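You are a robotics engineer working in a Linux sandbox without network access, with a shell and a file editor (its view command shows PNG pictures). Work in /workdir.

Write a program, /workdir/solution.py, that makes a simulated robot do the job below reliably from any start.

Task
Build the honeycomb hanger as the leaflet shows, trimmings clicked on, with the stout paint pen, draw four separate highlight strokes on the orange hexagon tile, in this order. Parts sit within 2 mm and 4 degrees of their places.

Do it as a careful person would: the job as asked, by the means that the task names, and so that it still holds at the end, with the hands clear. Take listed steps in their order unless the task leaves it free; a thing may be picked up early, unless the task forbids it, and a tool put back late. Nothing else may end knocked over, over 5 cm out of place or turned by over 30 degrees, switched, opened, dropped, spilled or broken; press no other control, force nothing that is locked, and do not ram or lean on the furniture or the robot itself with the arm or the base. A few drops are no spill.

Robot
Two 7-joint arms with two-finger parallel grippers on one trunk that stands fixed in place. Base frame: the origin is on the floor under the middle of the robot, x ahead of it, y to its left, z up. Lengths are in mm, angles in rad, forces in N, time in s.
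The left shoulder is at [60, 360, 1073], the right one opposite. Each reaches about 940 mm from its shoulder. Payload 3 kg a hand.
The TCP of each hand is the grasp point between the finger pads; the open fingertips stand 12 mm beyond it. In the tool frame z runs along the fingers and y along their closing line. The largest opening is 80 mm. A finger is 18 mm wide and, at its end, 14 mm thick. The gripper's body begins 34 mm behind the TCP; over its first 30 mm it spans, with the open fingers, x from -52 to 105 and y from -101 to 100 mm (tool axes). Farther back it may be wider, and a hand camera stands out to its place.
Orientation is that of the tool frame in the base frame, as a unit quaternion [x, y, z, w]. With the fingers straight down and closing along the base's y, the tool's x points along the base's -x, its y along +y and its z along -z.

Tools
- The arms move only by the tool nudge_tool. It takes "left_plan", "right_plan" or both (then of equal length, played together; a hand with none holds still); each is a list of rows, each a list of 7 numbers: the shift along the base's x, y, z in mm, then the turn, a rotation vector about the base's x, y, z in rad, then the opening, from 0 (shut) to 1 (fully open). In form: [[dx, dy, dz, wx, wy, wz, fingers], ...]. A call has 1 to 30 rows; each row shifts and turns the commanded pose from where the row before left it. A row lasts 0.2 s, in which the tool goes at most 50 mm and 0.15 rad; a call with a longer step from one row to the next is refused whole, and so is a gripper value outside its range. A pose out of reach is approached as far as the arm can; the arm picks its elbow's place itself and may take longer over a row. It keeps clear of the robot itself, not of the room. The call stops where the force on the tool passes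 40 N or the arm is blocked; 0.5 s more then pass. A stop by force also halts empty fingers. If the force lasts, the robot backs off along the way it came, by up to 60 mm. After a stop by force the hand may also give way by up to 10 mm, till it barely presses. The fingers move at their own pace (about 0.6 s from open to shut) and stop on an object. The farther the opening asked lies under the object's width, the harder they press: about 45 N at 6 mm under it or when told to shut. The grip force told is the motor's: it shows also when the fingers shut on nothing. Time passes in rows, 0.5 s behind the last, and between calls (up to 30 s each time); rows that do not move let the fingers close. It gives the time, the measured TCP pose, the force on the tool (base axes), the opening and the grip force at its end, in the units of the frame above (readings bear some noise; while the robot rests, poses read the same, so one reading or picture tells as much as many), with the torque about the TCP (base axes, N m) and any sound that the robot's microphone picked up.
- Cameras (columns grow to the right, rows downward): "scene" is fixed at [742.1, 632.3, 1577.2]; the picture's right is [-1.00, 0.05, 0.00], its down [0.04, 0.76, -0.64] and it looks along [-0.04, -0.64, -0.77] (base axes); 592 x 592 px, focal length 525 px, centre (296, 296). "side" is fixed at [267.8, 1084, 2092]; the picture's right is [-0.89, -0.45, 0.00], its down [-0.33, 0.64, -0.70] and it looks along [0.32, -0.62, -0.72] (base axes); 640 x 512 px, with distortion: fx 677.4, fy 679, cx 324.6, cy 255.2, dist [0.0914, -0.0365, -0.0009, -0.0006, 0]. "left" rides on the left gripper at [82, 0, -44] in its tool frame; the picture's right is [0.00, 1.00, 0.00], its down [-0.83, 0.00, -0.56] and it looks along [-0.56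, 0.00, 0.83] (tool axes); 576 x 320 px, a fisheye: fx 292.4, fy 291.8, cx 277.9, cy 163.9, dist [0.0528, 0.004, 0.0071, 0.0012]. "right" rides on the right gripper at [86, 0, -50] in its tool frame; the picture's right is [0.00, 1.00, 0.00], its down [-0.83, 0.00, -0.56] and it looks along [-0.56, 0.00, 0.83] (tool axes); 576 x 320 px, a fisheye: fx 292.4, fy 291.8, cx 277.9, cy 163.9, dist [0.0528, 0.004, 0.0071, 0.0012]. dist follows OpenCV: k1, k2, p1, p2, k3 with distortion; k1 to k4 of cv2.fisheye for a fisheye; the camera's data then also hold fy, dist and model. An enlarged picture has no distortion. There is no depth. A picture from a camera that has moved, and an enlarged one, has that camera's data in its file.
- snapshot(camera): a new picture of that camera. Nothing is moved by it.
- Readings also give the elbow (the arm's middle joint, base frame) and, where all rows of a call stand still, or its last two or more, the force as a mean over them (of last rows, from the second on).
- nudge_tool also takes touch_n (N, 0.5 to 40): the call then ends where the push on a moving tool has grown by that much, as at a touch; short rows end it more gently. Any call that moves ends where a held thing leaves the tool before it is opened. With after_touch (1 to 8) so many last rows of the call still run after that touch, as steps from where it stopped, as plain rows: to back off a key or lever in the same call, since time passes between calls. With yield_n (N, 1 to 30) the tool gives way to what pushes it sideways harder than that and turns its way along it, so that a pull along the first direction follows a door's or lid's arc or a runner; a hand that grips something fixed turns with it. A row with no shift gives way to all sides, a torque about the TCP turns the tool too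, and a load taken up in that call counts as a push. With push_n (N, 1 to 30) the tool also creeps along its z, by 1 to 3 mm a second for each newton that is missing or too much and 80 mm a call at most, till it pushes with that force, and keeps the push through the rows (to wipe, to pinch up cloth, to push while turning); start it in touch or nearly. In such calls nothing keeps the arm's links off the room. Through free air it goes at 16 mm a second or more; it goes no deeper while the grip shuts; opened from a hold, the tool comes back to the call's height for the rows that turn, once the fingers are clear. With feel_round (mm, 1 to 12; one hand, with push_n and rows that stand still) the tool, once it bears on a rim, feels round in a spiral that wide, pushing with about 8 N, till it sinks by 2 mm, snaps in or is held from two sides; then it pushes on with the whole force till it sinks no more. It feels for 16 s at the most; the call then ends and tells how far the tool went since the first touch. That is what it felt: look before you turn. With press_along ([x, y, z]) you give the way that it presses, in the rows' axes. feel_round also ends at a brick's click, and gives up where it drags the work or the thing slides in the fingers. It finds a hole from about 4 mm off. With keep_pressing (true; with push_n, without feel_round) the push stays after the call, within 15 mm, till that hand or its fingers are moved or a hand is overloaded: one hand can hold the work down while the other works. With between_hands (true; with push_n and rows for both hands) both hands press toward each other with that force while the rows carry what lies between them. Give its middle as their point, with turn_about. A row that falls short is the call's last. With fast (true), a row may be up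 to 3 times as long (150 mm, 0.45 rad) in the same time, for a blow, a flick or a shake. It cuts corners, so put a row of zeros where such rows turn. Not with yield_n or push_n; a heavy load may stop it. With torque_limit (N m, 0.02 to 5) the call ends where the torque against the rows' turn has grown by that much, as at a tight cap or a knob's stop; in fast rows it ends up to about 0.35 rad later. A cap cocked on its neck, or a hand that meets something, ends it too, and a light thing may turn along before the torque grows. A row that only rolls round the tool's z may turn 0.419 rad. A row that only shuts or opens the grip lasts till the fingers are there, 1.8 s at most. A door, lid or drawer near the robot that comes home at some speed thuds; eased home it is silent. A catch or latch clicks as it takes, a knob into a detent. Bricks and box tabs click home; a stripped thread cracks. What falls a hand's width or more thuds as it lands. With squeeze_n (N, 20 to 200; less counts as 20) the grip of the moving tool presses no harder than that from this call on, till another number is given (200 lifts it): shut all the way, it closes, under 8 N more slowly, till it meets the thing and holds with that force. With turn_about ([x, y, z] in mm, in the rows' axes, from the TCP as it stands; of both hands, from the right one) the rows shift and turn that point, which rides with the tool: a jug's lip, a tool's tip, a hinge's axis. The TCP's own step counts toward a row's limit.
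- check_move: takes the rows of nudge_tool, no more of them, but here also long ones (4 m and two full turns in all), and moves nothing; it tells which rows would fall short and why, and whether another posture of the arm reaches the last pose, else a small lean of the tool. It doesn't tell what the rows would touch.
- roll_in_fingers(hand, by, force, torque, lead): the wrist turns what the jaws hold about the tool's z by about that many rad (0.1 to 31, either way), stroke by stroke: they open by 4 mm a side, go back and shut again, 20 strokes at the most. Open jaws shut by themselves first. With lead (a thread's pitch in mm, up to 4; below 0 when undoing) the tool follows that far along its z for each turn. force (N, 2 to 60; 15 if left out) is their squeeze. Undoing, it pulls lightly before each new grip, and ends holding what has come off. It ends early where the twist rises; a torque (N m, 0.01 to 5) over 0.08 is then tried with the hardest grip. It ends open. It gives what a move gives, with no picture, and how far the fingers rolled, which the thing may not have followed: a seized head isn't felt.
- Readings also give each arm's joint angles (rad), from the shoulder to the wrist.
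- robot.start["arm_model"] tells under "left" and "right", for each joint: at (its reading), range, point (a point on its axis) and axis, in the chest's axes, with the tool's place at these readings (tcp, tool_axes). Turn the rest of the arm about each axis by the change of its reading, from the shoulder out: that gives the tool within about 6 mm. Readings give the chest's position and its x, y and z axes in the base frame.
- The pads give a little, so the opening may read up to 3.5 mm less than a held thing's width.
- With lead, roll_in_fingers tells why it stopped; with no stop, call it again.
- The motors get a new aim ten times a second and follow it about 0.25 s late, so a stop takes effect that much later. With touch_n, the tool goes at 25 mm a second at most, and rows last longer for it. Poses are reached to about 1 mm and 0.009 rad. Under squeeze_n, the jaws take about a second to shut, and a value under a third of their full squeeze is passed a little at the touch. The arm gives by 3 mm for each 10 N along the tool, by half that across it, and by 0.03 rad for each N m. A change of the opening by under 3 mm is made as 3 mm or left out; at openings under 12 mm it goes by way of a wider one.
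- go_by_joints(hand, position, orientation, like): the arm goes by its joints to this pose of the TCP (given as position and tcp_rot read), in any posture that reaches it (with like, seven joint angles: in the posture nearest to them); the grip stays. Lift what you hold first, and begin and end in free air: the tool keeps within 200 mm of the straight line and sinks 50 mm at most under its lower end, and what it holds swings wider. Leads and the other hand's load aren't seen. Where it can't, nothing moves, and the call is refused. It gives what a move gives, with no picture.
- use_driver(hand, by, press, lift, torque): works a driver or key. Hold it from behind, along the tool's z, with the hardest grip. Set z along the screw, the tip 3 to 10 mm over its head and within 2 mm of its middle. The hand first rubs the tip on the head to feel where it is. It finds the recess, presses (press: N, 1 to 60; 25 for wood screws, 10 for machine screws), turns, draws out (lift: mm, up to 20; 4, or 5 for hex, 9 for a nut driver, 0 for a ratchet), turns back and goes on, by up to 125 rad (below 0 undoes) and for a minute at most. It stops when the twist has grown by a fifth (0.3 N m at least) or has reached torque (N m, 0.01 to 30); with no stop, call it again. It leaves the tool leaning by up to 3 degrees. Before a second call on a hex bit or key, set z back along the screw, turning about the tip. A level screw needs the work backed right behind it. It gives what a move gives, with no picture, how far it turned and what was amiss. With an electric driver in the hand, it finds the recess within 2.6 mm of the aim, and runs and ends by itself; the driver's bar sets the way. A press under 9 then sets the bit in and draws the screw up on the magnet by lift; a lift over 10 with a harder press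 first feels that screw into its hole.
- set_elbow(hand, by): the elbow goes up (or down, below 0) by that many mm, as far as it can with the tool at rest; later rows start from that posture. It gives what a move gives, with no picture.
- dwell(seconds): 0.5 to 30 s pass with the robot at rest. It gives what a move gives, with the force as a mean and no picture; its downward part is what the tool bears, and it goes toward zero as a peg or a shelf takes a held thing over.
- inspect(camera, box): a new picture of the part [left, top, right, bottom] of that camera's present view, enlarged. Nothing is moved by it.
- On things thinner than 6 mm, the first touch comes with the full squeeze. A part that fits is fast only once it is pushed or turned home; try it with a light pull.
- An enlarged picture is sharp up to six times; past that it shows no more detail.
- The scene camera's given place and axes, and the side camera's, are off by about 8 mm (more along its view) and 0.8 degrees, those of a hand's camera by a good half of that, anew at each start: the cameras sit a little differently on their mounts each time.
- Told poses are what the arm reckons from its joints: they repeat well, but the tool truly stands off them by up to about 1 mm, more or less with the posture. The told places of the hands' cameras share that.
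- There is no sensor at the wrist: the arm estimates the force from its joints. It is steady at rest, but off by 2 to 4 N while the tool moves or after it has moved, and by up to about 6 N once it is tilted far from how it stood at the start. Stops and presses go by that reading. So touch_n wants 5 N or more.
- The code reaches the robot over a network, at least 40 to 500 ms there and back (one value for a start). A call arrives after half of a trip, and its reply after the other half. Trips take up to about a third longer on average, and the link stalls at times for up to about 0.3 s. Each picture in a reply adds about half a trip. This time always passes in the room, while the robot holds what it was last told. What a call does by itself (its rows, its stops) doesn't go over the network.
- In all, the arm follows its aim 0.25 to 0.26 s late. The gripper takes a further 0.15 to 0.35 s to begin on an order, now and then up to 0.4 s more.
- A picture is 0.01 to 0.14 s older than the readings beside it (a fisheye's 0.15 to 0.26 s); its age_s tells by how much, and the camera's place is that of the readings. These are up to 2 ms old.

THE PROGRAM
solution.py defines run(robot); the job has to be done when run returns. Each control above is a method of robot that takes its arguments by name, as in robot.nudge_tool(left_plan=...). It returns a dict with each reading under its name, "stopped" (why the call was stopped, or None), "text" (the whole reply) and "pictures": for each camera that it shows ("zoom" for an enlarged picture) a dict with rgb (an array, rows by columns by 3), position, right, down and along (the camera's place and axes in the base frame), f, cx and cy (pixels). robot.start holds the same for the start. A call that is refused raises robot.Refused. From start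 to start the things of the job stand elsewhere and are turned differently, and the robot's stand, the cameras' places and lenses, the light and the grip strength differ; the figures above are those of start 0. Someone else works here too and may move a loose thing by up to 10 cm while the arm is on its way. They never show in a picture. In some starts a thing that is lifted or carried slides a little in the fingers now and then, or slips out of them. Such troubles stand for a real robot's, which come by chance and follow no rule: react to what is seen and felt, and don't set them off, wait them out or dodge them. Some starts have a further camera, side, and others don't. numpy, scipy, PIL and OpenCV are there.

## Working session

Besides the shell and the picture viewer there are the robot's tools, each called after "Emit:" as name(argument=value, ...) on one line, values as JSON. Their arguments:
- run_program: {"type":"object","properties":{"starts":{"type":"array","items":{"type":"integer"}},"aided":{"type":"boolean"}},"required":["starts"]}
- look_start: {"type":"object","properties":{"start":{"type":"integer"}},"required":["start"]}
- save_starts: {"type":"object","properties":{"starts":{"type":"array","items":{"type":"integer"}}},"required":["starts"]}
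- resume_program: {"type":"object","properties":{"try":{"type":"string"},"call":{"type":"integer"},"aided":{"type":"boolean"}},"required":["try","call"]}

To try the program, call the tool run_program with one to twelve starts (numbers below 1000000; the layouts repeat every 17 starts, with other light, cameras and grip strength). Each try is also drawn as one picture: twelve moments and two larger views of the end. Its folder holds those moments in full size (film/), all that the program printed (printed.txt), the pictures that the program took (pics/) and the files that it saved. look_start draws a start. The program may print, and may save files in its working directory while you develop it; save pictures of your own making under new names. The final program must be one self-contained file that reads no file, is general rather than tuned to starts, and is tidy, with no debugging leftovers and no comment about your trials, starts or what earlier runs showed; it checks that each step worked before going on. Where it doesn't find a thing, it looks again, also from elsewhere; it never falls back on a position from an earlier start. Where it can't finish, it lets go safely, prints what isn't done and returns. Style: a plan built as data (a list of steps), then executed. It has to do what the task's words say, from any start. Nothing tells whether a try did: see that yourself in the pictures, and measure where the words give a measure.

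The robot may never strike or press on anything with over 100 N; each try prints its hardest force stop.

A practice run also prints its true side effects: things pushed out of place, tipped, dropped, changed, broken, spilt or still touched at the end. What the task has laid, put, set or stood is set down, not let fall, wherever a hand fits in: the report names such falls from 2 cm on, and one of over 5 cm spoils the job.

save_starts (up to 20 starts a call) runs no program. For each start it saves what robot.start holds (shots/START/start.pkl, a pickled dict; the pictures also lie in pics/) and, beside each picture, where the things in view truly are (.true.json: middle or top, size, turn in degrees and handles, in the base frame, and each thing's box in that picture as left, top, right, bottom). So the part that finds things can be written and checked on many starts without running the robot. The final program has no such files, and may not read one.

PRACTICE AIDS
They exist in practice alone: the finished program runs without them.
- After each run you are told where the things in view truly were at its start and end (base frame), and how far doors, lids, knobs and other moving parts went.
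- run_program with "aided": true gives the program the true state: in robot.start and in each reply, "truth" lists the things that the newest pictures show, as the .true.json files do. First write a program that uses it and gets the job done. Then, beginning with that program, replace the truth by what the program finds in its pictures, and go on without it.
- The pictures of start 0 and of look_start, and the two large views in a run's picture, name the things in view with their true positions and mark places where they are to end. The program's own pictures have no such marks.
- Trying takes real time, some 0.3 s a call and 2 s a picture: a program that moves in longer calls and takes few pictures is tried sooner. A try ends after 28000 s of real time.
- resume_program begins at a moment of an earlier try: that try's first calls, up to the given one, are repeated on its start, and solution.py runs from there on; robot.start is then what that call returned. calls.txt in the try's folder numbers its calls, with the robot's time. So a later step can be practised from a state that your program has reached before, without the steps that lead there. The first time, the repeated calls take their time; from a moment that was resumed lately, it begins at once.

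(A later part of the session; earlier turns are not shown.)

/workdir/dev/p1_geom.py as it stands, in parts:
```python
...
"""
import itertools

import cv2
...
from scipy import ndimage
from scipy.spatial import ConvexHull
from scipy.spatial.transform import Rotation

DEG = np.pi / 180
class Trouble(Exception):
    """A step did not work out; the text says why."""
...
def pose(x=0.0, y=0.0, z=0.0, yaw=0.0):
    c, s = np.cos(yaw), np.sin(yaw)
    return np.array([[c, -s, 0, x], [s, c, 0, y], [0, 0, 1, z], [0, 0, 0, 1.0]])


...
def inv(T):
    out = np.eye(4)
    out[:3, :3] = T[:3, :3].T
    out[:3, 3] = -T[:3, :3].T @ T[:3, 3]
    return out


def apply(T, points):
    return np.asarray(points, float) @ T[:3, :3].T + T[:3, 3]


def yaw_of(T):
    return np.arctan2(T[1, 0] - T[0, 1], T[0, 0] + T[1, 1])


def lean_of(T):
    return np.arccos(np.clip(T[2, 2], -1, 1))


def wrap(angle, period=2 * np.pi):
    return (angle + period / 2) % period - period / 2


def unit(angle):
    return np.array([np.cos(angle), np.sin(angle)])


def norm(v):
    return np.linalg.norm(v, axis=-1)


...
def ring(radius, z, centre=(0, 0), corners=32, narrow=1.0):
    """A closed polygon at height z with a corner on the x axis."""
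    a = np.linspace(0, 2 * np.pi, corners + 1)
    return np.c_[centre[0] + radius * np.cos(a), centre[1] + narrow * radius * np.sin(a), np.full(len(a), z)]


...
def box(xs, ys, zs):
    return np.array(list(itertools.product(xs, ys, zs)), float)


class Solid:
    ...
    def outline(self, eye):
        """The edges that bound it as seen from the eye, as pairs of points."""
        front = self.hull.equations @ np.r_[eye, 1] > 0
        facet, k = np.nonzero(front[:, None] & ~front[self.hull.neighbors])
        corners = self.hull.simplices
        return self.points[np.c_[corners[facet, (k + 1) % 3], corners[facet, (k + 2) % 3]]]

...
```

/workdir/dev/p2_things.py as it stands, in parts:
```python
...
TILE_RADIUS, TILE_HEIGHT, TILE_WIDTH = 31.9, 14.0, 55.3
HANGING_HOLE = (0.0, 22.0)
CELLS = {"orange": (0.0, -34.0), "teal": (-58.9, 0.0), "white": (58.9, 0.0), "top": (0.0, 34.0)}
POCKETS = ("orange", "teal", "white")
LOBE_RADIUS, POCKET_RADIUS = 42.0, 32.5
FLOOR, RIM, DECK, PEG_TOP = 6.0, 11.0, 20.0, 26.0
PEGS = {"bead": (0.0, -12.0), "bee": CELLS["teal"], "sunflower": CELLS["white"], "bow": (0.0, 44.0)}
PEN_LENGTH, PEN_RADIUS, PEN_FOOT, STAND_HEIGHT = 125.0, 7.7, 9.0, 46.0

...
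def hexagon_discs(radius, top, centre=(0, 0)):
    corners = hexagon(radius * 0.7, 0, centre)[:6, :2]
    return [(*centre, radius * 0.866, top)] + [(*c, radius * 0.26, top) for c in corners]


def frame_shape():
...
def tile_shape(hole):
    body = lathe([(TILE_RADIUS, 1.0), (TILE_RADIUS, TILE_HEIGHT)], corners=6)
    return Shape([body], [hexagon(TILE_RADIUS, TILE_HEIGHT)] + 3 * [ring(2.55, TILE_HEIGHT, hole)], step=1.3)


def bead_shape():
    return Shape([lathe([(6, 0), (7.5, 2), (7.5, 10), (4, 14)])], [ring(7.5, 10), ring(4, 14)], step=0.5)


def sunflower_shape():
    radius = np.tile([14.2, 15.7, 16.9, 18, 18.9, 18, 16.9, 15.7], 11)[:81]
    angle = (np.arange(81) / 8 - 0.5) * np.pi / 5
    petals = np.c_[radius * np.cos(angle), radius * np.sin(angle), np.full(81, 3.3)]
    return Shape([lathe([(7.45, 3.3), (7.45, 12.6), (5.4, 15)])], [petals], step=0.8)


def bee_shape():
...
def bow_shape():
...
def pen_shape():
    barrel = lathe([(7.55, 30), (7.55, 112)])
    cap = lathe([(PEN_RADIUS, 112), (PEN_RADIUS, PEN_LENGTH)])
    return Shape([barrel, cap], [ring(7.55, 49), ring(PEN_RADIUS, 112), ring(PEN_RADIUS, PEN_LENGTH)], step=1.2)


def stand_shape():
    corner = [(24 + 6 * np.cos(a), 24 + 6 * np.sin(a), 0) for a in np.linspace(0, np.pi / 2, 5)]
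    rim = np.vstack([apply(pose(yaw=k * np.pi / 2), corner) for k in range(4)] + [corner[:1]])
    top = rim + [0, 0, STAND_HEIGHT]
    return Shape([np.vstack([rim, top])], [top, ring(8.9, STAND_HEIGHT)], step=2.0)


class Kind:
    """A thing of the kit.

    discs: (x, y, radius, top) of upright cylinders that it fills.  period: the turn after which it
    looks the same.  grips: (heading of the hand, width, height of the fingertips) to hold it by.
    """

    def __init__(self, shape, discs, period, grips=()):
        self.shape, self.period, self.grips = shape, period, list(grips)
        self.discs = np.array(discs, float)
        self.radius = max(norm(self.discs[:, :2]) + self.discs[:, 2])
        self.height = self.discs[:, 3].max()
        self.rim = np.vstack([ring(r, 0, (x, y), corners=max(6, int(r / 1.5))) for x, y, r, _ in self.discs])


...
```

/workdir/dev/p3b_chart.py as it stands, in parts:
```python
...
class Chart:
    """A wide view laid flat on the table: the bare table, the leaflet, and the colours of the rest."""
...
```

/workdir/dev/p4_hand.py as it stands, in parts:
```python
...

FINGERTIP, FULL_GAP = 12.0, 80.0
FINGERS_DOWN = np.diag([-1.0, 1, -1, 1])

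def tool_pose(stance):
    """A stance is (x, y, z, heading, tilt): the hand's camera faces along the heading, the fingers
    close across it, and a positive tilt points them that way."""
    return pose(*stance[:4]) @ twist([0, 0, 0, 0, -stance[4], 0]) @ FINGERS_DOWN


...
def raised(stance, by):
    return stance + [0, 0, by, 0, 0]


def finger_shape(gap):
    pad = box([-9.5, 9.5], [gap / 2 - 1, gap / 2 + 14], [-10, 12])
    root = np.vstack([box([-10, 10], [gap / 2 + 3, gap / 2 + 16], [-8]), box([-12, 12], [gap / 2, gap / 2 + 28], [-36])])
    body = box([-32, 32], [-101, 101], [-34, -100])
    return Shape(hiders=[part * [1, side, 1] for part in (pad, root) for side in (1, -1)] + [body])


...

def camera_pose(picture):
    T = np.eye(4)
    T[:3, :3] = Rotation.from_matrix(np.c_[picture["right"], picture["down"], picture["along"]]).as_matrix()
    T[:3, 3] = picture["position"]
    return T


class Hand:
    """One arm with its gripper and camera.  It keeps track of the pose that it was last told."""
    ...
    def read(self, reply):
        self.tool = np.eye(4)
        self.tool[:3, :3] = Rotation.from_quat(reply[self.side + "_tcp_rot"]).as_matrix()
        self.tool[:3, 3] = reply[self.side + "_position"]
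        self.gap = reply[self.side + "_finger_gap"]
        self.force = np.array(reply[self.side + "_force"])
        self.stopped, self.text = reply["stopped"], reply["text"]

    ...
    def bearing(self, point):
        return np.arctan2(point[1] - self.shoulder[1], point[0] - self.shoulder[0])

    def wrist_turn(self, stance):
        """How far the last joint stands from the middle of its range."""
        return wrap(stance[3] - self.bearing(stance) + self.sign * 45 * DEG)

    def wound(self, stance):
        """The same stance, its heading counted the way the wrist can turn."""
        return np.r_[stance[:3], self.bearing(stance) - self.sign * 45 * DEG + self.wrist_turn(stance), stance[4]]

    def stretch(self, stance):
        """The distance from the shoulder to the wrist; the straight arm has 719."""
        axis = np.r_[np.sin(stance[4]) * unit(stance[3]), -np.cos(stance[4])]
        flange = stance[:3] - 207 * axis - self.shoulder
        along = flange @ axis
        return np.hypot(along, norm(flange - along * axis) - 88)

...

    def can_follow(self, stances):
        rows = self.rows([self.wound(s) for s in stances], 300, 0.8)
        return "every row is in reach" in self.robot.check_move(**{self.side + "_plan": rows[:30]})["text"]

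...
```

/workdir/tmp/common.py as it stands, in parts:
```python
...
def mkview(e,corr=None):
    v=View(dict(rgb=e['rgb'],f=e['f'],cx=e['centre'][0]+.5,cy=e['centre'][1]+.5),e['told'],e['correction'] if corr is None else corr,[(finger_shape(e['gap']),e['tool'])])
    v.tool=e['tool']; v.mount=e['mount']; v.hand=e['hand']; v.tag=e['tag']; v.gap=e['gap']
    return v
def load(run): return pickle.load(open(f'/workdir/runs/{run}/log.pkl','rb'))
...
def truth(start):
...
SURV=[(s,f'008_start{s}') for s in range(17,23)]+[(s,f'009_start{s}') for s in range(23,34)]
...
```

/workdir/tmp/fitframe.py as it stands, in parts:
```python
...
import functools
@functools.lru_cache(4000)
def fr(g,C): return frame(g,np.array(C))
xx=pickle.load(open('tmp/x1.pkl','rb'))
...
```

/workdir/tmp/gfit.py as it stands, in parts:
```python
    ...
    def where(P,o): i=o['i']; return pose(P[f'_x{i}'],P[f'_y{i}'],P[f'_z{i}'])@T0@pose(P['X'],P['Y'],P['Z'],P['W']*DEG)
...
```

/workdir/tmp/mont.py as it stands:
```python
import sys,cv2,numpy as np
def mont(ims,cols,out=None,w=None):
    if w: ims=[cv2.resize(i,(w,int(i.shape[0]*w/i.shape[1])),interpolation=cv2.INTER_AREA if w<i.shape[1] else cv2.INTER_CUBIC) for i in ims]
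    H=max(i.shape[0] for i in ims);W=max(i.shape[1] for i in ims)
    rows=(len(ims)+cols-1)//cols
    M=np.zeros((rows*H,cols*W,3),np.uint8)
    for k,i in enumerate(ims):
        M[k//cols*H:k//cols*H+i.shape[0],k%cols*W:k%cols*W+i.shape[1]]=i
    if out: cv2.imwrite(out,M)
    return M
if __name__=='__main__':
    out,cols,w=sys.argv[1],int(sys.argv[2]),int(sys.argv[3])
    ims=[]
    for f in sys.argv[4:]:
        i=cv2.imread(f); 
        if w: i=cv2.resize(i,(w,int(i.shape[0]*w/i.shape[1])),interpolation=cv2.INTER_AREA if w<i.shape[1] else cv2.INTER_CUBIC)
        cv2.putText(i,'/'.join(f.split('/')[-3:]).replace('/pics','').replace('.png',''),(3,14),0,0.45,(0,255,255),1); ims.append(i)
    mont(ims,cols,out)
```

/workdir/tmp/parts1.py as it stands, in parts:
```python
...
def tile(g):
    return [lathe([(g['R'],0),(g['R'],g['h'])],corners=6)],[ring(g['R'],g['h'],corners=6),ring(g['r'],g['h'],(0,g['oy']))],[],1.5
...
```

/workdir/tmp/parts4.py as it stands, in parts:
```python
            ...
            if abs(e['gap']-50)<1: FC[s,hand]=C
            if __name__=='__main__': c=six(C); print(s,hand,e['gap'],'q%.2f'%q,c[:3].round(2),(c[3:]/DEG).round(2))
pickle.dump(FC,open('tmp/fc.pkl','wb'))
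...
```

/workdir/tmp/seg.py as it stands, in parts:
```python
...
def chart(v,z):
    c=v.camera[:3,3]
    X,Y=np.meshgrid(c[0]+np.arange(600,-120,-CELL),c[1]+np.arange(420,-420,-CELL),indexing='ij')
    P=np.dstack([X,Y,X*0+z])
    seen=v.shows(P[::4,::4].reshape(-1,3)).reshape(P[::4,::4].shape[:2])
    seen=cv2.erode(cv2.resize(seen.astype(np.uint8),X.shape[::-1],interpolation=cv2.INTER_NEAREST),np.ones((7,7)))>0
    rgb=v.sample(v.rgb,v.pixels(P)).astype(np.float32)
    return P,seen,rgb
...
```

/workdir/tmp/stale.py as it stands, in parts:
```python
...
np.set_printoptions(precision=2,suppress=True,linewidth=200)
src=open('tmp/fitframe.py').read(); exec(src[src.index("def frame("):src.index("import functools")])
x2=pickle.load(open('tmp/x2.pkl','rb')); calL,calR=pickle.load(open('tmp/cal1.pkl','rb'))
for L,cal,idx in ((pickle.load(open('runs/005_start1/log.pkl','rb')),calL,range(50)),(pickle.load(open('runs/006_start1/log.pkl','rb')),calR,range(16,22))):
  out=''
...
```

View /workdir/tmp/a.png

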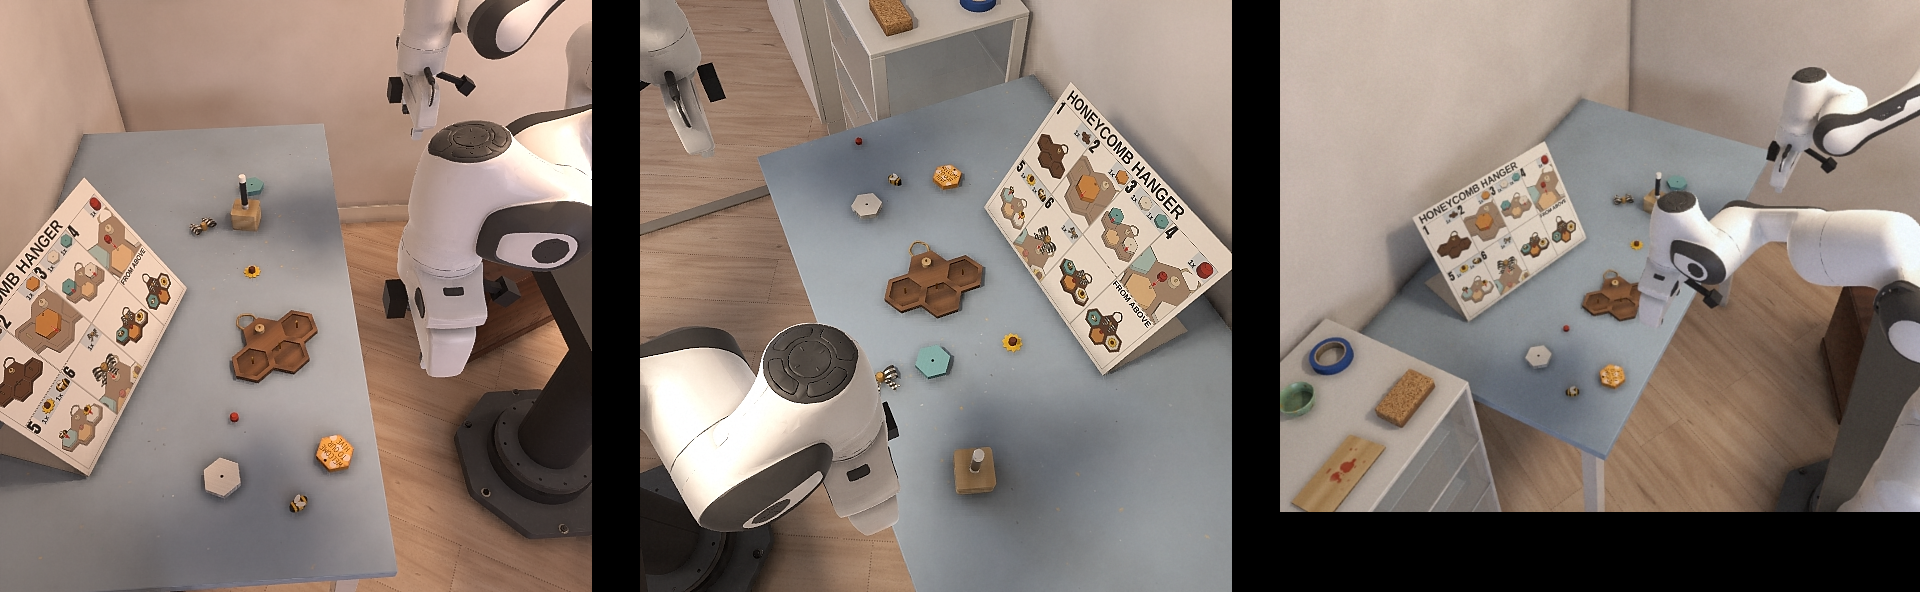

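```bash
cd /workdir; python3 - <<'E'
s=open('dev/p1_geom.py').read()
s=s.replace("import itertools\n","import copy\nimport itertools\nfrom typing import NamedTuple\n").replace("from scipy.spatial import ConvexHull\n","from scipy.spatial import ConvexHull\nfrom scipy.spatial.distance import cdist\n")
s=s.replace('''def lean_of(T):''','''def levelled(T):
    return pose(*T[:3, 3], yaw_of(T))


def lean_of(T):''')
open('dev/p1_geom.py','w').write(s)

s=open('dev/p2_things.py').read()
s=s.replace('''PEN_LENGTH, PEN_RADIUS''','''SEATS = {**{name: pose(*CELLS[name], FLOOR) for name in POCKETS}, **{name: pose(*at, DECK) for name, at in PEGS.items()}}
FINGERTIP, FINGER_WIDTH, FULL_GAP = 12.0, 18.0, 80.0
PEN_LENGTH, PEN_RADIUS''')
a=s.index("class Kind")
s=s[:a]+'''class Grip(NamedTuple):
    """A way to hold a thing, in its own axes; tips is the height of the fingertips."""

    heading: float
    width: float
    tips: float
    x: float = 0.0
    y: float = 0.0
    tilt: float = 0.0
    rough: bool = False

    def stance(self, T):
        height = self.tips + FINGERTIP * np.cos(self.tilt) + FINGER_WIDTH / 2 * abs(np.sin(self.tilt))
        return np.r_[apply(T, [self.x, self.y, height]), yaw_of(T) + self.heading, self.tilt]

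    def gap(self):
        return min(self.width + 13, FULL_GAP)


def grips(step, width, tips, **more):
    return [Grip(heading * DEG, width, tips, **more) for heading in range(0, 360, step)]


class Kind:
    """A thing of the kit.

    discs: (x, y, radius, top) of upright cylinders that it fills.  period: the turn after which it looks
    the same (0 if round).  grips serve to mount it, handles to shift it on the table.
    """

    def __init__(self, title, shape, discs, period, grips=(), handles=()):
        self.title, self.shape, self.period = title, shape, period * DEG
        self.grips, self.handles = list(grips), list(handles) or list(grips)
        self.discs = np.array(discs, float)
        self.radius = max(norm(self.discs[:, :2]) + self.discs[:, 2])
        self.height = self.discs[:, 3].max()
        self.hull = np.vstack([ring(r, z, (x, y), corners=6) for x, y, r, top in self.discs for z in (0, top)])


def tile_kind(colour, hole, period):
    return Kind(colour + " tile", tile_shape(hole), hexagon_discs(TILE_RADIUS, TILE_HEIGHT), period,
                grips(60, TILE_WIDTH, 7.5), grips(60, TILE_WIDTH, 2.5))


def frame_handles(filled):
    """The outer walls of the empty pockets, and the tiles in the others."""
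    handles = []
    for name in POCKETS:
        if name in filled:
            handles += grips(60, TILE_WIDTH, RIM + 2, x=CELLS[name][0], y=CELLS[name][1])
            continue
        for out in np.arange(30, 360, 60) * DEG:
            x, y = CELLS[name] + 0.433 * (LOBE_RADIUS + POCKET_RADIUS) * unit(out)
            if np.sum(norm(np.array(list(CELLS.values())) - (x, y)) < LOBE_RADIUS) == 1:
                handles += [Grip(out + side * 90 * DEG, 8.2, FLOOR + 1.2, x, y) for side in (1, -1)]
    return handles


FRAME_DISCS = (sum((hexagon_discs(LOBE_RADIUS, RIM, centre) for centre in CELLS.values()), [])
               + [(*peg, 3, PEG_TOP) for peg in PEGS.values()] + [(*PEGS["bow"], 9, DECK), (0, 88, 22, 9)])
BOW_DISCS = [(0, 0, 8, 16)] + [(side * x, y, radius, top) for side in (1, -1) for x, y, radius, top in
                               [(18, 0, 11, 15), (24, 7, 6, 15), (24, -7, 6, 15), (10, -17, 7, 4), (18, -27, 9, 4)]]
STAND_DISCS = [(x, y, 15, STAND_HEIGHT) for x in (-17, 0, 17) for y in (-17, 0, 17)]
PEN_TIPS = 92.0

KINDS = {
    "frame": Kind("frame", frame_shape(), FRAME_DISCS, 360),
    "orange": tile_kind("orange", HANGING_HOLE, 360),
    "white": tile_kind("white", (0, 0), 60),
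    "teal": tile_kind("teal", (0, 0), 60),
    "bead": Kind("red bead", bead_shape(), [(0, 0, 7.5, 14)], 0, grips(20, 15, 2.5)),
    "sunflower": Kind("sunflower", sunflower_shape(), [(0, 0, 19, 3.3), (0, 0, 7.5, 15)], 36, grips(18, 15, 4.8)),
    "bee": Kind("bee", bee_shape(), [(0, 0, 9.5, 15), (-8, 0, 8, 14), (8, 0, 8, 14)], 360, grips(180, 17, 2.5),
                grips(180, 17, 2.5) + grips(20, 32, 2.5, rough=True)),
    "bow": Kind("bow", bow_shape(), BOW_DISCS, 360, grips(180, 16, 5.3),
                grips(180, 16, 5.3) + grips(20, 63, 5.3, rough=True)),
    "stand": Kind("pen stand", stand_shape(), STAND_DISCS, 90, grips(20, 2 * PEN_RADIUS, PEN_FOOT + PEN_TIPS)),
    "pen": Kind("pen", pen_shape(), [(0, 0, PEN_RADIUS + 3, PEN_LENGTH)], 0, grips(20, 2 * PEN_RADIUS, PEN_TIPS)),
}
'''
open('dev/p2_things.py','w').write(s)
s=open('dev/p4_hand.py').read()
s=s.replace("FINGERTIP, FULL_GAP = 12.0, 80.0\n","")
s=s.replace('''def camera_pose(picture):''','''def hand_balls(gap):
    """Balls (x, y, z, radius) that fill the hand with some room to spare, in the tool's axes."""
    finger = np.vstack([box([-9, 0, 9], [0, 7, 14], [FINGERTIP]), box([-9, 9], [17], [-6]),
                        box([-12, 12], [28], [-33])]) + [0, gap / 2, 0]
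    underside = np.vstack([box([-22, 0, 22], np.linspace(-91, 91, 10), [-47]), box([-42], [-20, 0, 20], [-47]),
                           box([45, 70, 95], [-14, 14], [-47])])
    sized = [(finger, 0), (finger * [1, -1, 1], 0), (underside, 16), (box([0], [-66, 66], [-80]), 42),
             (box([0, 80], [0], [-85]), 42), (box([0], [0], [-130, -180, -230]), 62)]
    return np.vstack([np.c_[points, np.full(len(points), radius)] for points, radius in sized])


def camera_pose(picture):''')
a=s.index("    def stretch("); b=s.index("    def can_follow")
s=s[:a]+'''    def wrist(self, stance):
        axis = np.r_[np.sin(stance[4]) * unit(stance[3]), -np.cos(stance[4])]
        knuckle = stance[:3] - 207 * axis
        inward = np.cross(axis, np.cross(self.shoulder - knuckle, axis))
        return knuckle + 88 * inward / norm(inward)

    def strain(self, stance):
        """How near a stance comes to the straight arm or to the end of the wrist's turn, which are at 1."""
        return max((norm(self.wrist(stance) - self.shoulder) - 519) / 200, abs(self.wrist_turn(stance)) / (158 * DEG))

    def balls(self, stance, gap):
        """The hand and the forearm as (x, y, lowest z, radius)."""
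        balls, wrist = hand_balls(gap), self.wrist(stance)
        forearm = wrist + np.outer(np.linspace(0, 0.35, 6), self.shoulder - wrist)
        balls = np.vstack([np.c_[apply(tool_pose(stance), balls[:, :3]), balls[:, 3]], np.c_[forearm, np.full(6, 65)]])
        balls[:, 2] -= balls[:, 3]
        return balls

    def rows(self, stances, step, turn):
        rows, last = [], self.aim
        for stance in between([self.stance, *stances], step, turn):
            T = tool_pose(stance)
            rows.append([*(T[:3, 3] - last[:3, 3]), *Rotation.from_matrix((T @ inv(last))[:3, :3]).as_rotvec()])
            last = T
        return [[*map(float, row), self.opening] for row in rows]

'''+s[b:]
s=s.replace('''def finger_shape(gap):''','''def between(stances, step, turn):
    """The way through these stances in steps of that length and turn at the most."""
    for start, goal in zip(stances, stances[1:]):
        count = int(max(norm(goal[:3] - start[:3]) / step, norm(goal[3:] - start[3:]) / turn)) + 1
        yield from start + np.outer(np.arange(1, count + 1) / count, goal - start)


def finger_shape(gap):''')
s=s.replace("def hand_balls(gap):","@functools.lru_cache\ndef hand_balls(gap):")
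open('dev/p4_hand.py','w').write(s)
s=open('dev/p1_geom.py').read()
s=s.replace("import itertools\n","import functools\nimport itertools\n")
open('dev/p1_geom.py','w').write(s)
E
cat > dev/p5_bench.py <<'E'


# --------------------------------------------------------------------------- the table and what is on it

ROOM = 2.5                      # the least distance that a finger or a load keeps from a thing
EASY, FARTHEST = 0.88, 0.965    # the strain allowed for fine work, and at all
LEAFLET_LEAN = 0.6


class Bench:
    """What is known of the table: its height and outline, the leaflet, and the poses of the things."""

    def __init__(self, height):
        self.height = height
        self.outline = self.sides = self.leaflet = None
        self.at, self.mounted = {}, set()
        self.tabulated = None

    def lay_out(self, charts):
        """Takes the table's outline and the leaflet's lower edge from the charts."""
        bare = np.vstack([chart.points[::3, ::3][chart.bare[::3, ::3]] for chart in charts])[:, :2]
        rows = np.unique(bare[:, 0] // 20, return_inverse=True)[1]
        self.sides = [np.median(end(bare[:, 1], rows, np.arange(rows.max() + 1))) for end in (ndimage.minimum, ndimage.maximum)]
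        self.outline = ConvexHull(bare[(bare[:, 1] > self.sides[0]) & (bare[:, 1] < self.sides[1])]).equations
        paper = np.vstack([chart.points[chart.paper] for chart in charts])
        if len(paper) < 500:
            raise Trouble("the leaflet is not in view")
        y, column = np.unique(paper[:, 1] // 6 * 6 + 3, return_inverse=True)
        x = ndimage.minimum(paper[:, 0], column, np.arange(len(y)))
        lines = [(slope, offset) for slope in np.arange(-0.6, 0.61, 0.02) for offset in (x - slope * y)[::3]]
        slope, offset = max(lines, key=lambda line: np.sum(abs(x - line[0] * y - line[1]) < 5))
        foot = y[abs(x - slope * y - offset) < 9]
        middle = (foot.min() + foot.max()) / 2
        self.leaflet = (pose(offset + slope * middle, middle, self.height, -np.arctan(slope)),
                        np.ptp(foot) / 2 * np.hypot(1, slope))

    def group(self, name):
        """The thing and all that moves with it."""
        riders = {"frame": self.mounted, "stand": {"pen"}}.get(name, set())
        return {name} | (riders & set(self.at))

    def put(self, name, T):
        for rider in self.group(name) - {name} if name in self.at else ():
            self.at[rider] = T @ inv(self.at[name]) @ self.at[rider]
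        self.at[name], self.tabulated = T, None

    def forget(self, *names):
        self.at, self.tabulated = {name: T for name, T in self.at.items() if name not in names}, None

    def supposing(self, name, T):
        other = copy.copy(self)
        other.at = dict(self.at)
        other.put(name, T)
        return other

    def seat(self, name):
        return self.at["frame"] @ SEATS[name]

    def footprint(self, name):
        """A thing with its riders as (x, y, lowest z, radius)."""
        return np.vstack([np.c_[apply(self.at[n], KINDS[n].discs[:, :3] * [1, 1, 0]), KINDS[n].discs[:, 2]]
                          for n in self.group(name)])

    def on_table(self, balls):
        return np.all(balls[:, :2] @ self.outline[:, :2].T + self.outline[:, 2] + balls[:, 3:] < 0)

    def distances(self, balls, skip=()):
        """How far the balls keep from each thing that reaches up to them, from the leaflet and the room."""
        if self.tabulated is None:
            self.tabulated = {name: np.c_[apply(T, KINDS[name].discs[:, [0, 1, 3]]), KINDS[name].discs[:, 2]]
                              for name, T in self.at.items()}
        found = {}
        for name, discs in self.tabulated.items():
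            low = balls[balls[:, 2] < discs[:, 2].max() + 1]
            if name not in skip and len(low):
                apart = cdist(low[:, :2], discs[:, :2]) - low[:, 3:] - discs[:, 3]
                found[name] = np.where(low[:, 2:3] < discs[:, 2] + 1, apart, np.inf).min()
        foot, half_width = self.leaflet
        behind, along, above = apply(inv(foot), balls[:, :3]).T
        found["leaflet"] = np.min(np.maximum(LEAFLET_LEAN * above - behind, abs(along) - half_width) - balls[:, 3]) - 8
        found["room"] = np.min(np.minimum(balls[:, 1] - self.sides[0], self.sides[1] - balls[:, 1]) - balls[:, 3]) + 35
        if balls[:, 2].min() < self.height - 3:
            found["table"] = 0.0
        return found

    def in_the_way(self, balls, skip=(), room=ROOM):
        return {name for name, distance in self.distances(balls, skip).items() if distance < room}


class Hold(NamedTuple):
    """A grip that a hand can take, with what it costs and what is in its way."""

    cost: float
    hand: Hand
    grip: Grip
    stance: np.ndarray
    blockers: set


class Move(NamedTuple):
    """A thing is to be taken like this and shifted to the goal, lifted by that much."""

    name: str
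    hold: Hold
    goal: np.ndarray
    lift: float


class Planner:
    """Chooses hands, grips, places and ways for the things as they stand on a bench."""

    TILTS = np.array([0, 12, 20, -12, -22, -30, -36]) * DEG

    def __init__(self, hands, bench):
        self.hands, self.bench = hands, bench

    def supposing(self, name, T):
        return Planner(self.hands, self.bench.supposing(name, T))

    def holds(self, name, choice, T=None, strain=FARTHEST):
        """The grips of that choice that a hand reaches, the best first."""
        holds = []
        for hand, grip in itertools.product(self.hands, choice):
            stance = hand.wound(grip.stance(self.bench.at[name] if T is None else T))
            if hand.strain(stance) < strain:
                apart = self.bench.distances(hand.balls(stance, grip.gap()), self.bench.group(name))
                cost = (300 * max(0, hand.strain(stance) - 0.7) + 8 * abs(hand.wrist_turn(stance))
                        + 3 * max(0, 15 - min(apart.values())) + 90 * abs(grip.tilt) + 100 * grip.rough)
                holds.append(Hold(cost, hand, grip, stance, {n for n in apart if apart[n] < ROOM}))
        return sorted(holds, key=lambda hold: hold.cost)

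    def handles(self, name):
        choice = frame_handles(self.bench.mounted) if name == "frame" else KINDS[name].handles
        tilts = self.TILTS[:1] if name == "stand" else self.TILTS[:3] if name == "frame" else self.TILTS
        return self.holds(name, [grip._replace(tilt=tilt) for grip in choice for tilt in tilts])

    def placings(self, name):
        return [hold for hold in self.holds(name, KINDS[name].grips, self.bench.seat(name), EASY) if not hold.blockers]

    def mounting(self, name):
        """The best pair of holds to take a part and put it on its seat in one go, or None."""
        period, placings = KINDS[name].period, self.placings(name)
        pairs = [(pick, place) for pick in self.holds(name, KINDS[name].grips, strain=0.94) if not pick.blockers
                 for place in placings if place.hand is pick.hand
                 and (not period or abs(wrap(pick.grip.heading - place.grip.heading, period)) < 0.01)]
        return min(pairs, key=lambda p: p[0].cost + p[1].cost + 12 * abs(p[0].stance[3] - p[1].stance[3]), default=None)

    def sweep(self, hand, stances, gap, load=None):
        """The balls of the hand and those of its load (name, pose in the hand) along a way; None if out of reach."""
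        way = [stances[0], *between(stances, 14, 0.14)]
        if max(hand.strain(stance) for stance in way) > FARTHEST + 0.01:
            return None
        carried = [self.bench.supposing(load[0], tool_pose(s) @ load[1]).footprint(load[0]) for s in way] if load else []
        return np.vstack([hand.balls(stance, gap) for stance in way]), np.vstack(carried + [np.zeros((0, 4))])

    def route(self, hand, start, goal, heights, gap, load=None):
        """Stances from start to goal: up to one of the heights, across, if need be by a detour, and down."""
        start, goal = hand.wound(start), hand.wound(goal)
        skip = self.bench.group(load[0]) if load else ()
        vias = sorted(box(range(480, 800, 70), hand.sign * np.arange(-90, 500, 70), [0])[:, :2],
                      key=lambda via: norm(via - start[:2]) + norm(via - goal[:2]))
        for height in heights:
            up, over = (np.r_[s[:2], max(height, s[2]), s[3:]] for s in (start, goal))
            for detour in [[]] + [[hand.wound(np.r_[via, s[2:]]) for s in (up, over)] for via in vias[:20]]:
                swept = self.sweep(hand, [up, *detour, over], gap, load)
                if swept and not self.bench.in_the_way(np.vstack(swept), skip):
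                    return [up, *detour, over, goal]
        raise Trouble("no free way for the hand")

    def shifting(self, name, hold, goal, lift):
        """What is in the way of a straight shift of a thing, and the balls that it sweeps."""
        stances = [raised(s, lift) for s in (hold.stance, hold.hand.wound(hold.grip.stance(goal)))]
        swept = self.sweep(hold.hand, stances, hold.grip.gap(), (name, inv(tool_pose(hold.stance)) @ self.bench.at[name]))
        if not swept or not self.bench.on_table(swept[1] * [1, 1, 1, 0.5]):
            return {"reach"}, None
        ends = [hold.hand.balls(raised(s, -lift), hold.grip.gap()) for s in stances]
        swept = np.vstack([swept[0], swept[1] + [0, 0, 0, 4], *ends])
        return self.bench.in_the_way(swept, self.bench.group(name)), swept

    def goals(self, name, xs, ys, turns, per_turn):
        """Poses on a grid, each with how far the thing would have to go."""
        T = self.bench.at[name]
        return sorted(((norm(T[:2, 3] - (x, y)) + per_turn * abs(turn), pose(x, y, T[2, 3], yaw_of(T) + turn))
                       for x, y, turn in box(xs, ys, np.array(turns) * DEG)), key=lambda goal: goal[0])

    def shift_to(self, name, goals, suits=lambda goal: True):
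        """A move that takes a thing to the first of these goals that is free and suits, or None."""
        holds = [hold for hold in self.handles(name) if not hold.blockers]
        for goal in goals if holds else ():
            there = self.bench.supposing(name, goal)
            footprint = there.footprint(name)
            if there.in_the_way(footprint, there.group(name), 18) or not there.on_table(footprint + [0, 0, 0, 15]):
                continue
            able = [hold for hold in holds if hold.hand.strain(hold.grip.stance(goal)) < FARTHEST][:8]
            if able and suits(goal):
                for lift, hold in itertools.product((0, 30), able):
                    if not (lift and (hold.grip.rough or name == "stand") or self.shifting(name, hold, goal, lift)[0]):
                        return Move(name, hold, goal, lift)
        return None

    def shift_aside(self, name, balls=None, frame=None):
        """A move that takes a part to where it can be mounted from, or the stand away; either clear of the balls."""
        final = self if frame is None else self.supposing("frame", frame)
        hands = self.hands if name == "stand" else {place.hand for place in final.placings(name)} or self.hands

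        def suits(goal):
            there = final.supposing(name, goal)
            if balls is not None and there.bench.in_the_way(balls, room=15) & there.bench.group(name):
                return False
            if name == "stand":
                return any(not hold.blockers for hold in there.holds(name, KINDS[name].grips, strain=EASY))
            return there.mounting(name) is not None

        turns = [0] if name == "stand" else [0, -45, 45, -90, 90]
        goals = self.goals(name, range(560, 860, 25), range(-500, 501, 25), turns, 50)
        near = [T for _, T in goals if any(norm(T[:2, 3] - hand.shoulder[:2]) < 750 for hand in hands)]
        return self.shift_to(name, near[:900], suits)

    def way_for(self, name, depth=2):
        """The next move towards getting a part mounted that can't be mounted from where it lies."""
        move = self.shift_aside(name)
        loose = set(self.bench.at) - self.bench.group("frame") - {name}
        blocked = [(hold.cost + 200 * len(movers) + 200 * ("stand" in movers), hold, movers)
                   for hold in self.handles(name) if hold.blockers and hold.blockers <= loose
                   for movers in [sorted({"stand" if n == "pen" else n for n in hold.blockers})]]
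        for _, hold, movers in sorted(blocked, key=lambda entry: entry[0])[:4]:
            if move is None:
                inward = np.r_[70 * unit(hold.hand.bearing(hold.stance)), 0, 0, 0]
                balls = np.vstack([hold.hand.balls(hold.stance - share * inward, hold.grip.gap()) for share in (0, 0.5, 1)])
                move = self.shift_aside(movers[0], balls)
        return move

    def drawing(self):
        """The holds in which a hand that reaches the pen can draw on the orange tile."""
        hands = {hold.hand for hold in self.holds("pen", KINDS["pen"].grips)} if "pen" in self.bench.at else self.hands
        tip = self.bench.seat("orange") @ pose(0, -8, TILE_HEIGHT)
        choice = [Grip(side * 90 * DEG, 2 * PEN_RADIUS, PEN_TIPS) for side in (1, -1)]
        return [hold for hold in self.holds("pen", choice, tip, 0.92) if hold.hand in hands and not hold.blockers]

    def workable(self):
        """Whether all the work that is left can be done with the frame where it is."""
        left = set(SEATS) - self.bench.mounted
        return all(self.placings(name) for name in left) and bool(self.drawing())

    def frame_move(self):
        """The next move towards a frame that the hands can work on; None if they can."""
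        bench, loose = self.bench, set(SEATS) - self.bench.mounted

        def handovers(F):
            count = 0
            for name in loose:
                seat = (F @ SEATS[name])[:2, 3]
                hands = [hand for hand in self.hands if norm(seat - hand.shoulder[:2]) < 768]
                count += 99 if not hands else all(norm(bench.at[name][:2, 3] - h.shoulder[:2]) > 785 for h in hands)
            return count

        goals = self.goals("frame", range(620, 800, 15), range(-160, 161, 20), range(-75, 76, 15), 70)
        goals = sorted(((cost + 40 + 120 * handovers(F), F) for cost, F in goals), key=lambda goal: goal[0])
        best = (120 * handovers(bench.at["frame"]) if self.workable() else 3000, None)
        holds = [hold for hold in self.handles("frame") if hold.blockers <= loose]
        for cost, F in goals:
            if cost >= best[0]:
                break
            there = self.supposing("frame", F)
            footprint = there.bench.footprint("frame")
            crowding = there.bench.in_the_way(footprint, bench.group("frame"), 14)
            if cost + 170 * len(crowding) >= best[0] or not crowding <= loose or not bench.on_table(footprint):
                continue
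            there.bench.forget(*crowding)
            for hold in holds[:10] if there.workable() else ():
                blockers, swept = self.shifting("frame", hold, F, 0)
                total = cost + 0.3 * hold.cost + 170 * len(blockers | crowding)
                if blockers <= loose and total < best[0]:
                    best = (total, Move("frame", hold, F, 0), sorted(blockers | crowding), np.vstack([swept, footprint]))
        if best[0] >= 3000:
            raise Trouble("there is no place for the frame that the hands reach")
        if best[1] is None or not best[2]:
            return best[1]
        moves = (self.shift_aside(name, best[3], best[1].goal) for name in best[2])
        move = next((move for move in moves if move), None)
        if move is None:
            raise Trouble("the frame's way can't be cleared")
        return move
E
cat > tmp/plan1.py <<'E'
from common import *
import time
class R: pass
def hands():
    r=R(); r.start=pickle.load(open('/workdir/shots/0/start.pkl','rb')); return [Hand(r,s) for s in('left','right')]
def bench_for(s):
    f=f'/workdir/tmp/bench{s%17}.pkl'; b=Bench(740)
    if os.path.exists(f): b.outline,b.sides,b.leaflet=pickle.load(open(f,'rb'))
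    else:
        b.lay_out([Chart(mkview(e),740) for e in load(SURV[s%17][1])]); pickle.dump((b.outline,b.sides,b.leaflet),open(f,'wb'))
    for k,T in truth(s).items(): b.at[k]=T
    return b
def show(m,b):
    A=b.at[m.name]; return '%s[%s h%d t%d%s lift%d] (%d,%d)->(%d,%d) turn %d'%(m.name,m.hold.hand.side[0],wrap(m.hold.stance[3])/DEG,m.hold.grip.tilt/DEG,' ROUGH'*m.hold.grip.rough,m.lift,*A[:2,3],*m.goal[:2,3],wrap(yaw_of(m.goal)-yaw_of(A))/DEG)
def simulate(b,H,say=print):
    P=Planner(H,b); n=0
    for _ in range(8):
        m=P.frame_move()
        if m is None: break
        say('   ',show(m,b)); b.put(m.name,m.goal); n+=1
        if m.name=='frame': break
    for k in ('orange','white','teal','bead','sunflower','bee','bow'):
        for _ in range(6):
            pair=P.mounting(k)
            if pair: break
            m=P.way_for(k)
            if m is None: raise Trouble('stuck at '+k)
            say('   ',show(m,b)); b.put(m.name,m.goal); n+=1
        else: raise Trouble('loop at '+k)
        a,c=pair; load_=(k,inv(tool_pose(a.stance))@b.at[k]); lift=42
        rt=P.route(a.hand,a.stance,raised(c.stance,lift-SEATS[k][2,3]),[a.stance[2]+lift,a.stance[2]+150],a.grip.width,load_)
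        if len(rt)>3 or rt[0][2]>a.stance[2]+60: say('      carry',k,'detour' if len(rt)>3 else '','high' if rt[0][2]>a.stance[2]+60 else '')
        b.put(k,b.seat(k)); b.mounted=b.mounted|{k}
    assert P.drawing()
    return n
if __name__=='__main__':
    H=hands()
    for s in range(17):
        b=bench_for(s); t=time.time()
        near=-b.outline[np.argmin(b.outline[:,0])][2]*-1
        print(s,'near %d'%near,'sides',np.round(b.sides),'leaflet',b.leaflet[0][:2,3].round(),round(yaw_of(b.leaflet[0])/DEG),round(b.leaflet[1]))
        try: simulate(b,H)
        except Trouble as e: print('   FAIL',e)
        print('    %.1fs'%(time.time()-t))
E
time python3 tmp/plan1.py
```

```text
0 near 599 sides [-710.  445.] leaflet [1018.   78.] -18 217
    frame[l h-78 t0 lift0] (762,41)->(680,-20) turn 15
    white[l h-22 t12 lift0] (856,298)->(785,300) turn 0
      carry teal detour 
    bead[l h-23 t20 lift0] (839,191)->(785,200) turn 0
    stand[r h38 t0 lift0] (819,-327)->(760,-450) turn 0
    bow[r h176 t-36 ROUGH lift0] (921,-310)->(785,-300) turn -45
    1.8s
1 near 596 sides [-638.  545.] leaflet [900. -18.] 0 207
    frame[l h-81 t0 lift0] (723,24)->(680,20) turn 0
    bee[l h-60 t20 lift0] (823,241)->(785,250) turn -45
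    1.0s
2 near 568 sides [-644.  545.] leaflet [991.  42.] -6 190
    frame[r h83 t0 lift0] (799,-57)->(710,60) turn 0
    1.0s
3 near 568 sides [-703.  455.] leaflet [975.   3.] 5 217
    frame[r h95 t0 lift0] (802,-59)->(725,-80) turn -14
    white[l h168 t-36 lift0] (892,159)->(685,50) turn 0
    1.0s
4 near 567 sides [-638.  541.] leaflet [966.  12.] 3 225
    frame[l h-62 t0 lift0] (780,87)->(710,80) turn 0
    orange[l h170 t-29 lift0] (911,321)->(785,250) turn 0
    sunflower[r h-162 t-29 lift0] (862,-81)->(685,-50) turn 0
    1.0s
5 near 567 sides [-704.  459.] leaflet [997.  72.] -2 213
   FAIL there is no place for the frame that the hands reach
    53.8s
6 near 552 sides [-639.  550.] leaflet [974.  15.] 3 210
    white[l h-78 t0 lift30] (635,110)->(610,-50) turn 0
    frame[l h-83 t0 lift0] (808,81)->(665,160) turn 0
    orange[l h-132 t-29 lift0] (852,272)->(785,325) turn 0
    bee[l h176 t-36 ROUGH lift0] (924,377)->(785,375) turn 0
    4.4s
7 near 552 sides [-642.  547.] leaflet [1003.   18.] -12 212
    frame[l h-74 t20 lift0] (843,12)->(710,20) turn -14
    1.1s
8 near 552 sides [-719.  458.] leaflet [1021. -117.] -2 210
    frame[r h94 t0 lift0] (817,-69)->(725,-60) turn -14
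    white[l h-87 t0 lift0] (757,184)->(635,100) turn 0
      carry bow  high
    1.7s
9 near 551 sides [-697.  494.] leaflet [933.  54.] 0 213
    frame[l h-59 t0 lift0] (717,18)->(695,40) turn 0
    teal[r h-26 t20 lift0] (851,-398)->(785,-400) turn 0
      carry teal detour 
    stand[r h63 t0 lift0] (748,-247)->(685,-150) turn 0
   FAIL stuck at bow
    5.4s
10 near 558 sides [-710.  446.] leaflet [997.  24.] -11 211
    frame[r h63 t0 lift0] (730,-43)->(665,0) turn 0
    sunflower[r h-58 t20 lift0] (792,-305)->(785,-300) turn 0
   FAIL stuck at bow
    1.2s
11 near 547 sides [-643.  547.] leaflet [977. -27.] 3 222
    white[r h72 t0 lift0] (634,100)->(635,25) turn 0
    frame[l h-61 t0 lift0] (825,133)->(710,120) turn 0
    bow[r h20 t20 ROUGH lift0] (855,-157)->(685,-50) turn 0
    2.6s
12 near 549 sides [-687.  500.] leaflet [1014.   66.] -9 210
    frame[r h73 t0 lift0] (816,-99)->(665,-20) turn 0
    0.8s
13 near 547 sides [-633.  546.] leaflet [938. 165.] -7 205
    frame[l h-36 t0 lift0] (734,116)->(695,80) turn 0
    teal[r h-160 t-36 lift30] (884,-133)->(660,-75) turn 0
      carry sunflower detour 
    0.9s
14 near 549 sides [-692.  487.] leaflet [979. -54.] 1 189
    frame[l h-43 t20 lift0] (876,131)->(710,120) turn -75
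    bow[r h54 t0 lift0] (665,-231)->(610,-125) turn 0
    5.2s
15 near 549 sides [-648.  532.] leaflet [1012.  -18.] 1 225
    white[l h-54 t0 lift0] (671,-6)->(685,150) turn 0
    frame[l h-45 t20 lift0] (840,41)->(665,0) turn 0
      carry teal detour 
    bee[l h-33 t20 lift0] (853,314)->(785,325) turn 0
    4.4s
16 near 547 sides [-643.  539.] leaflet [980.  -9.] 6 223
    frame[l h-57 t0 lift0] (771,48)->(665,20) turn 0
      carry teal  high
    stand[r h57 t0 lift0] (707,-206)->(660,-275) turn 0
    bow[r h144 t-36 ROUGH lift0] (886,-181)->(785,-175) turn 0
    1.3s
real	1m44.981s
user	1m44.558s
sys	0m0.544s
```

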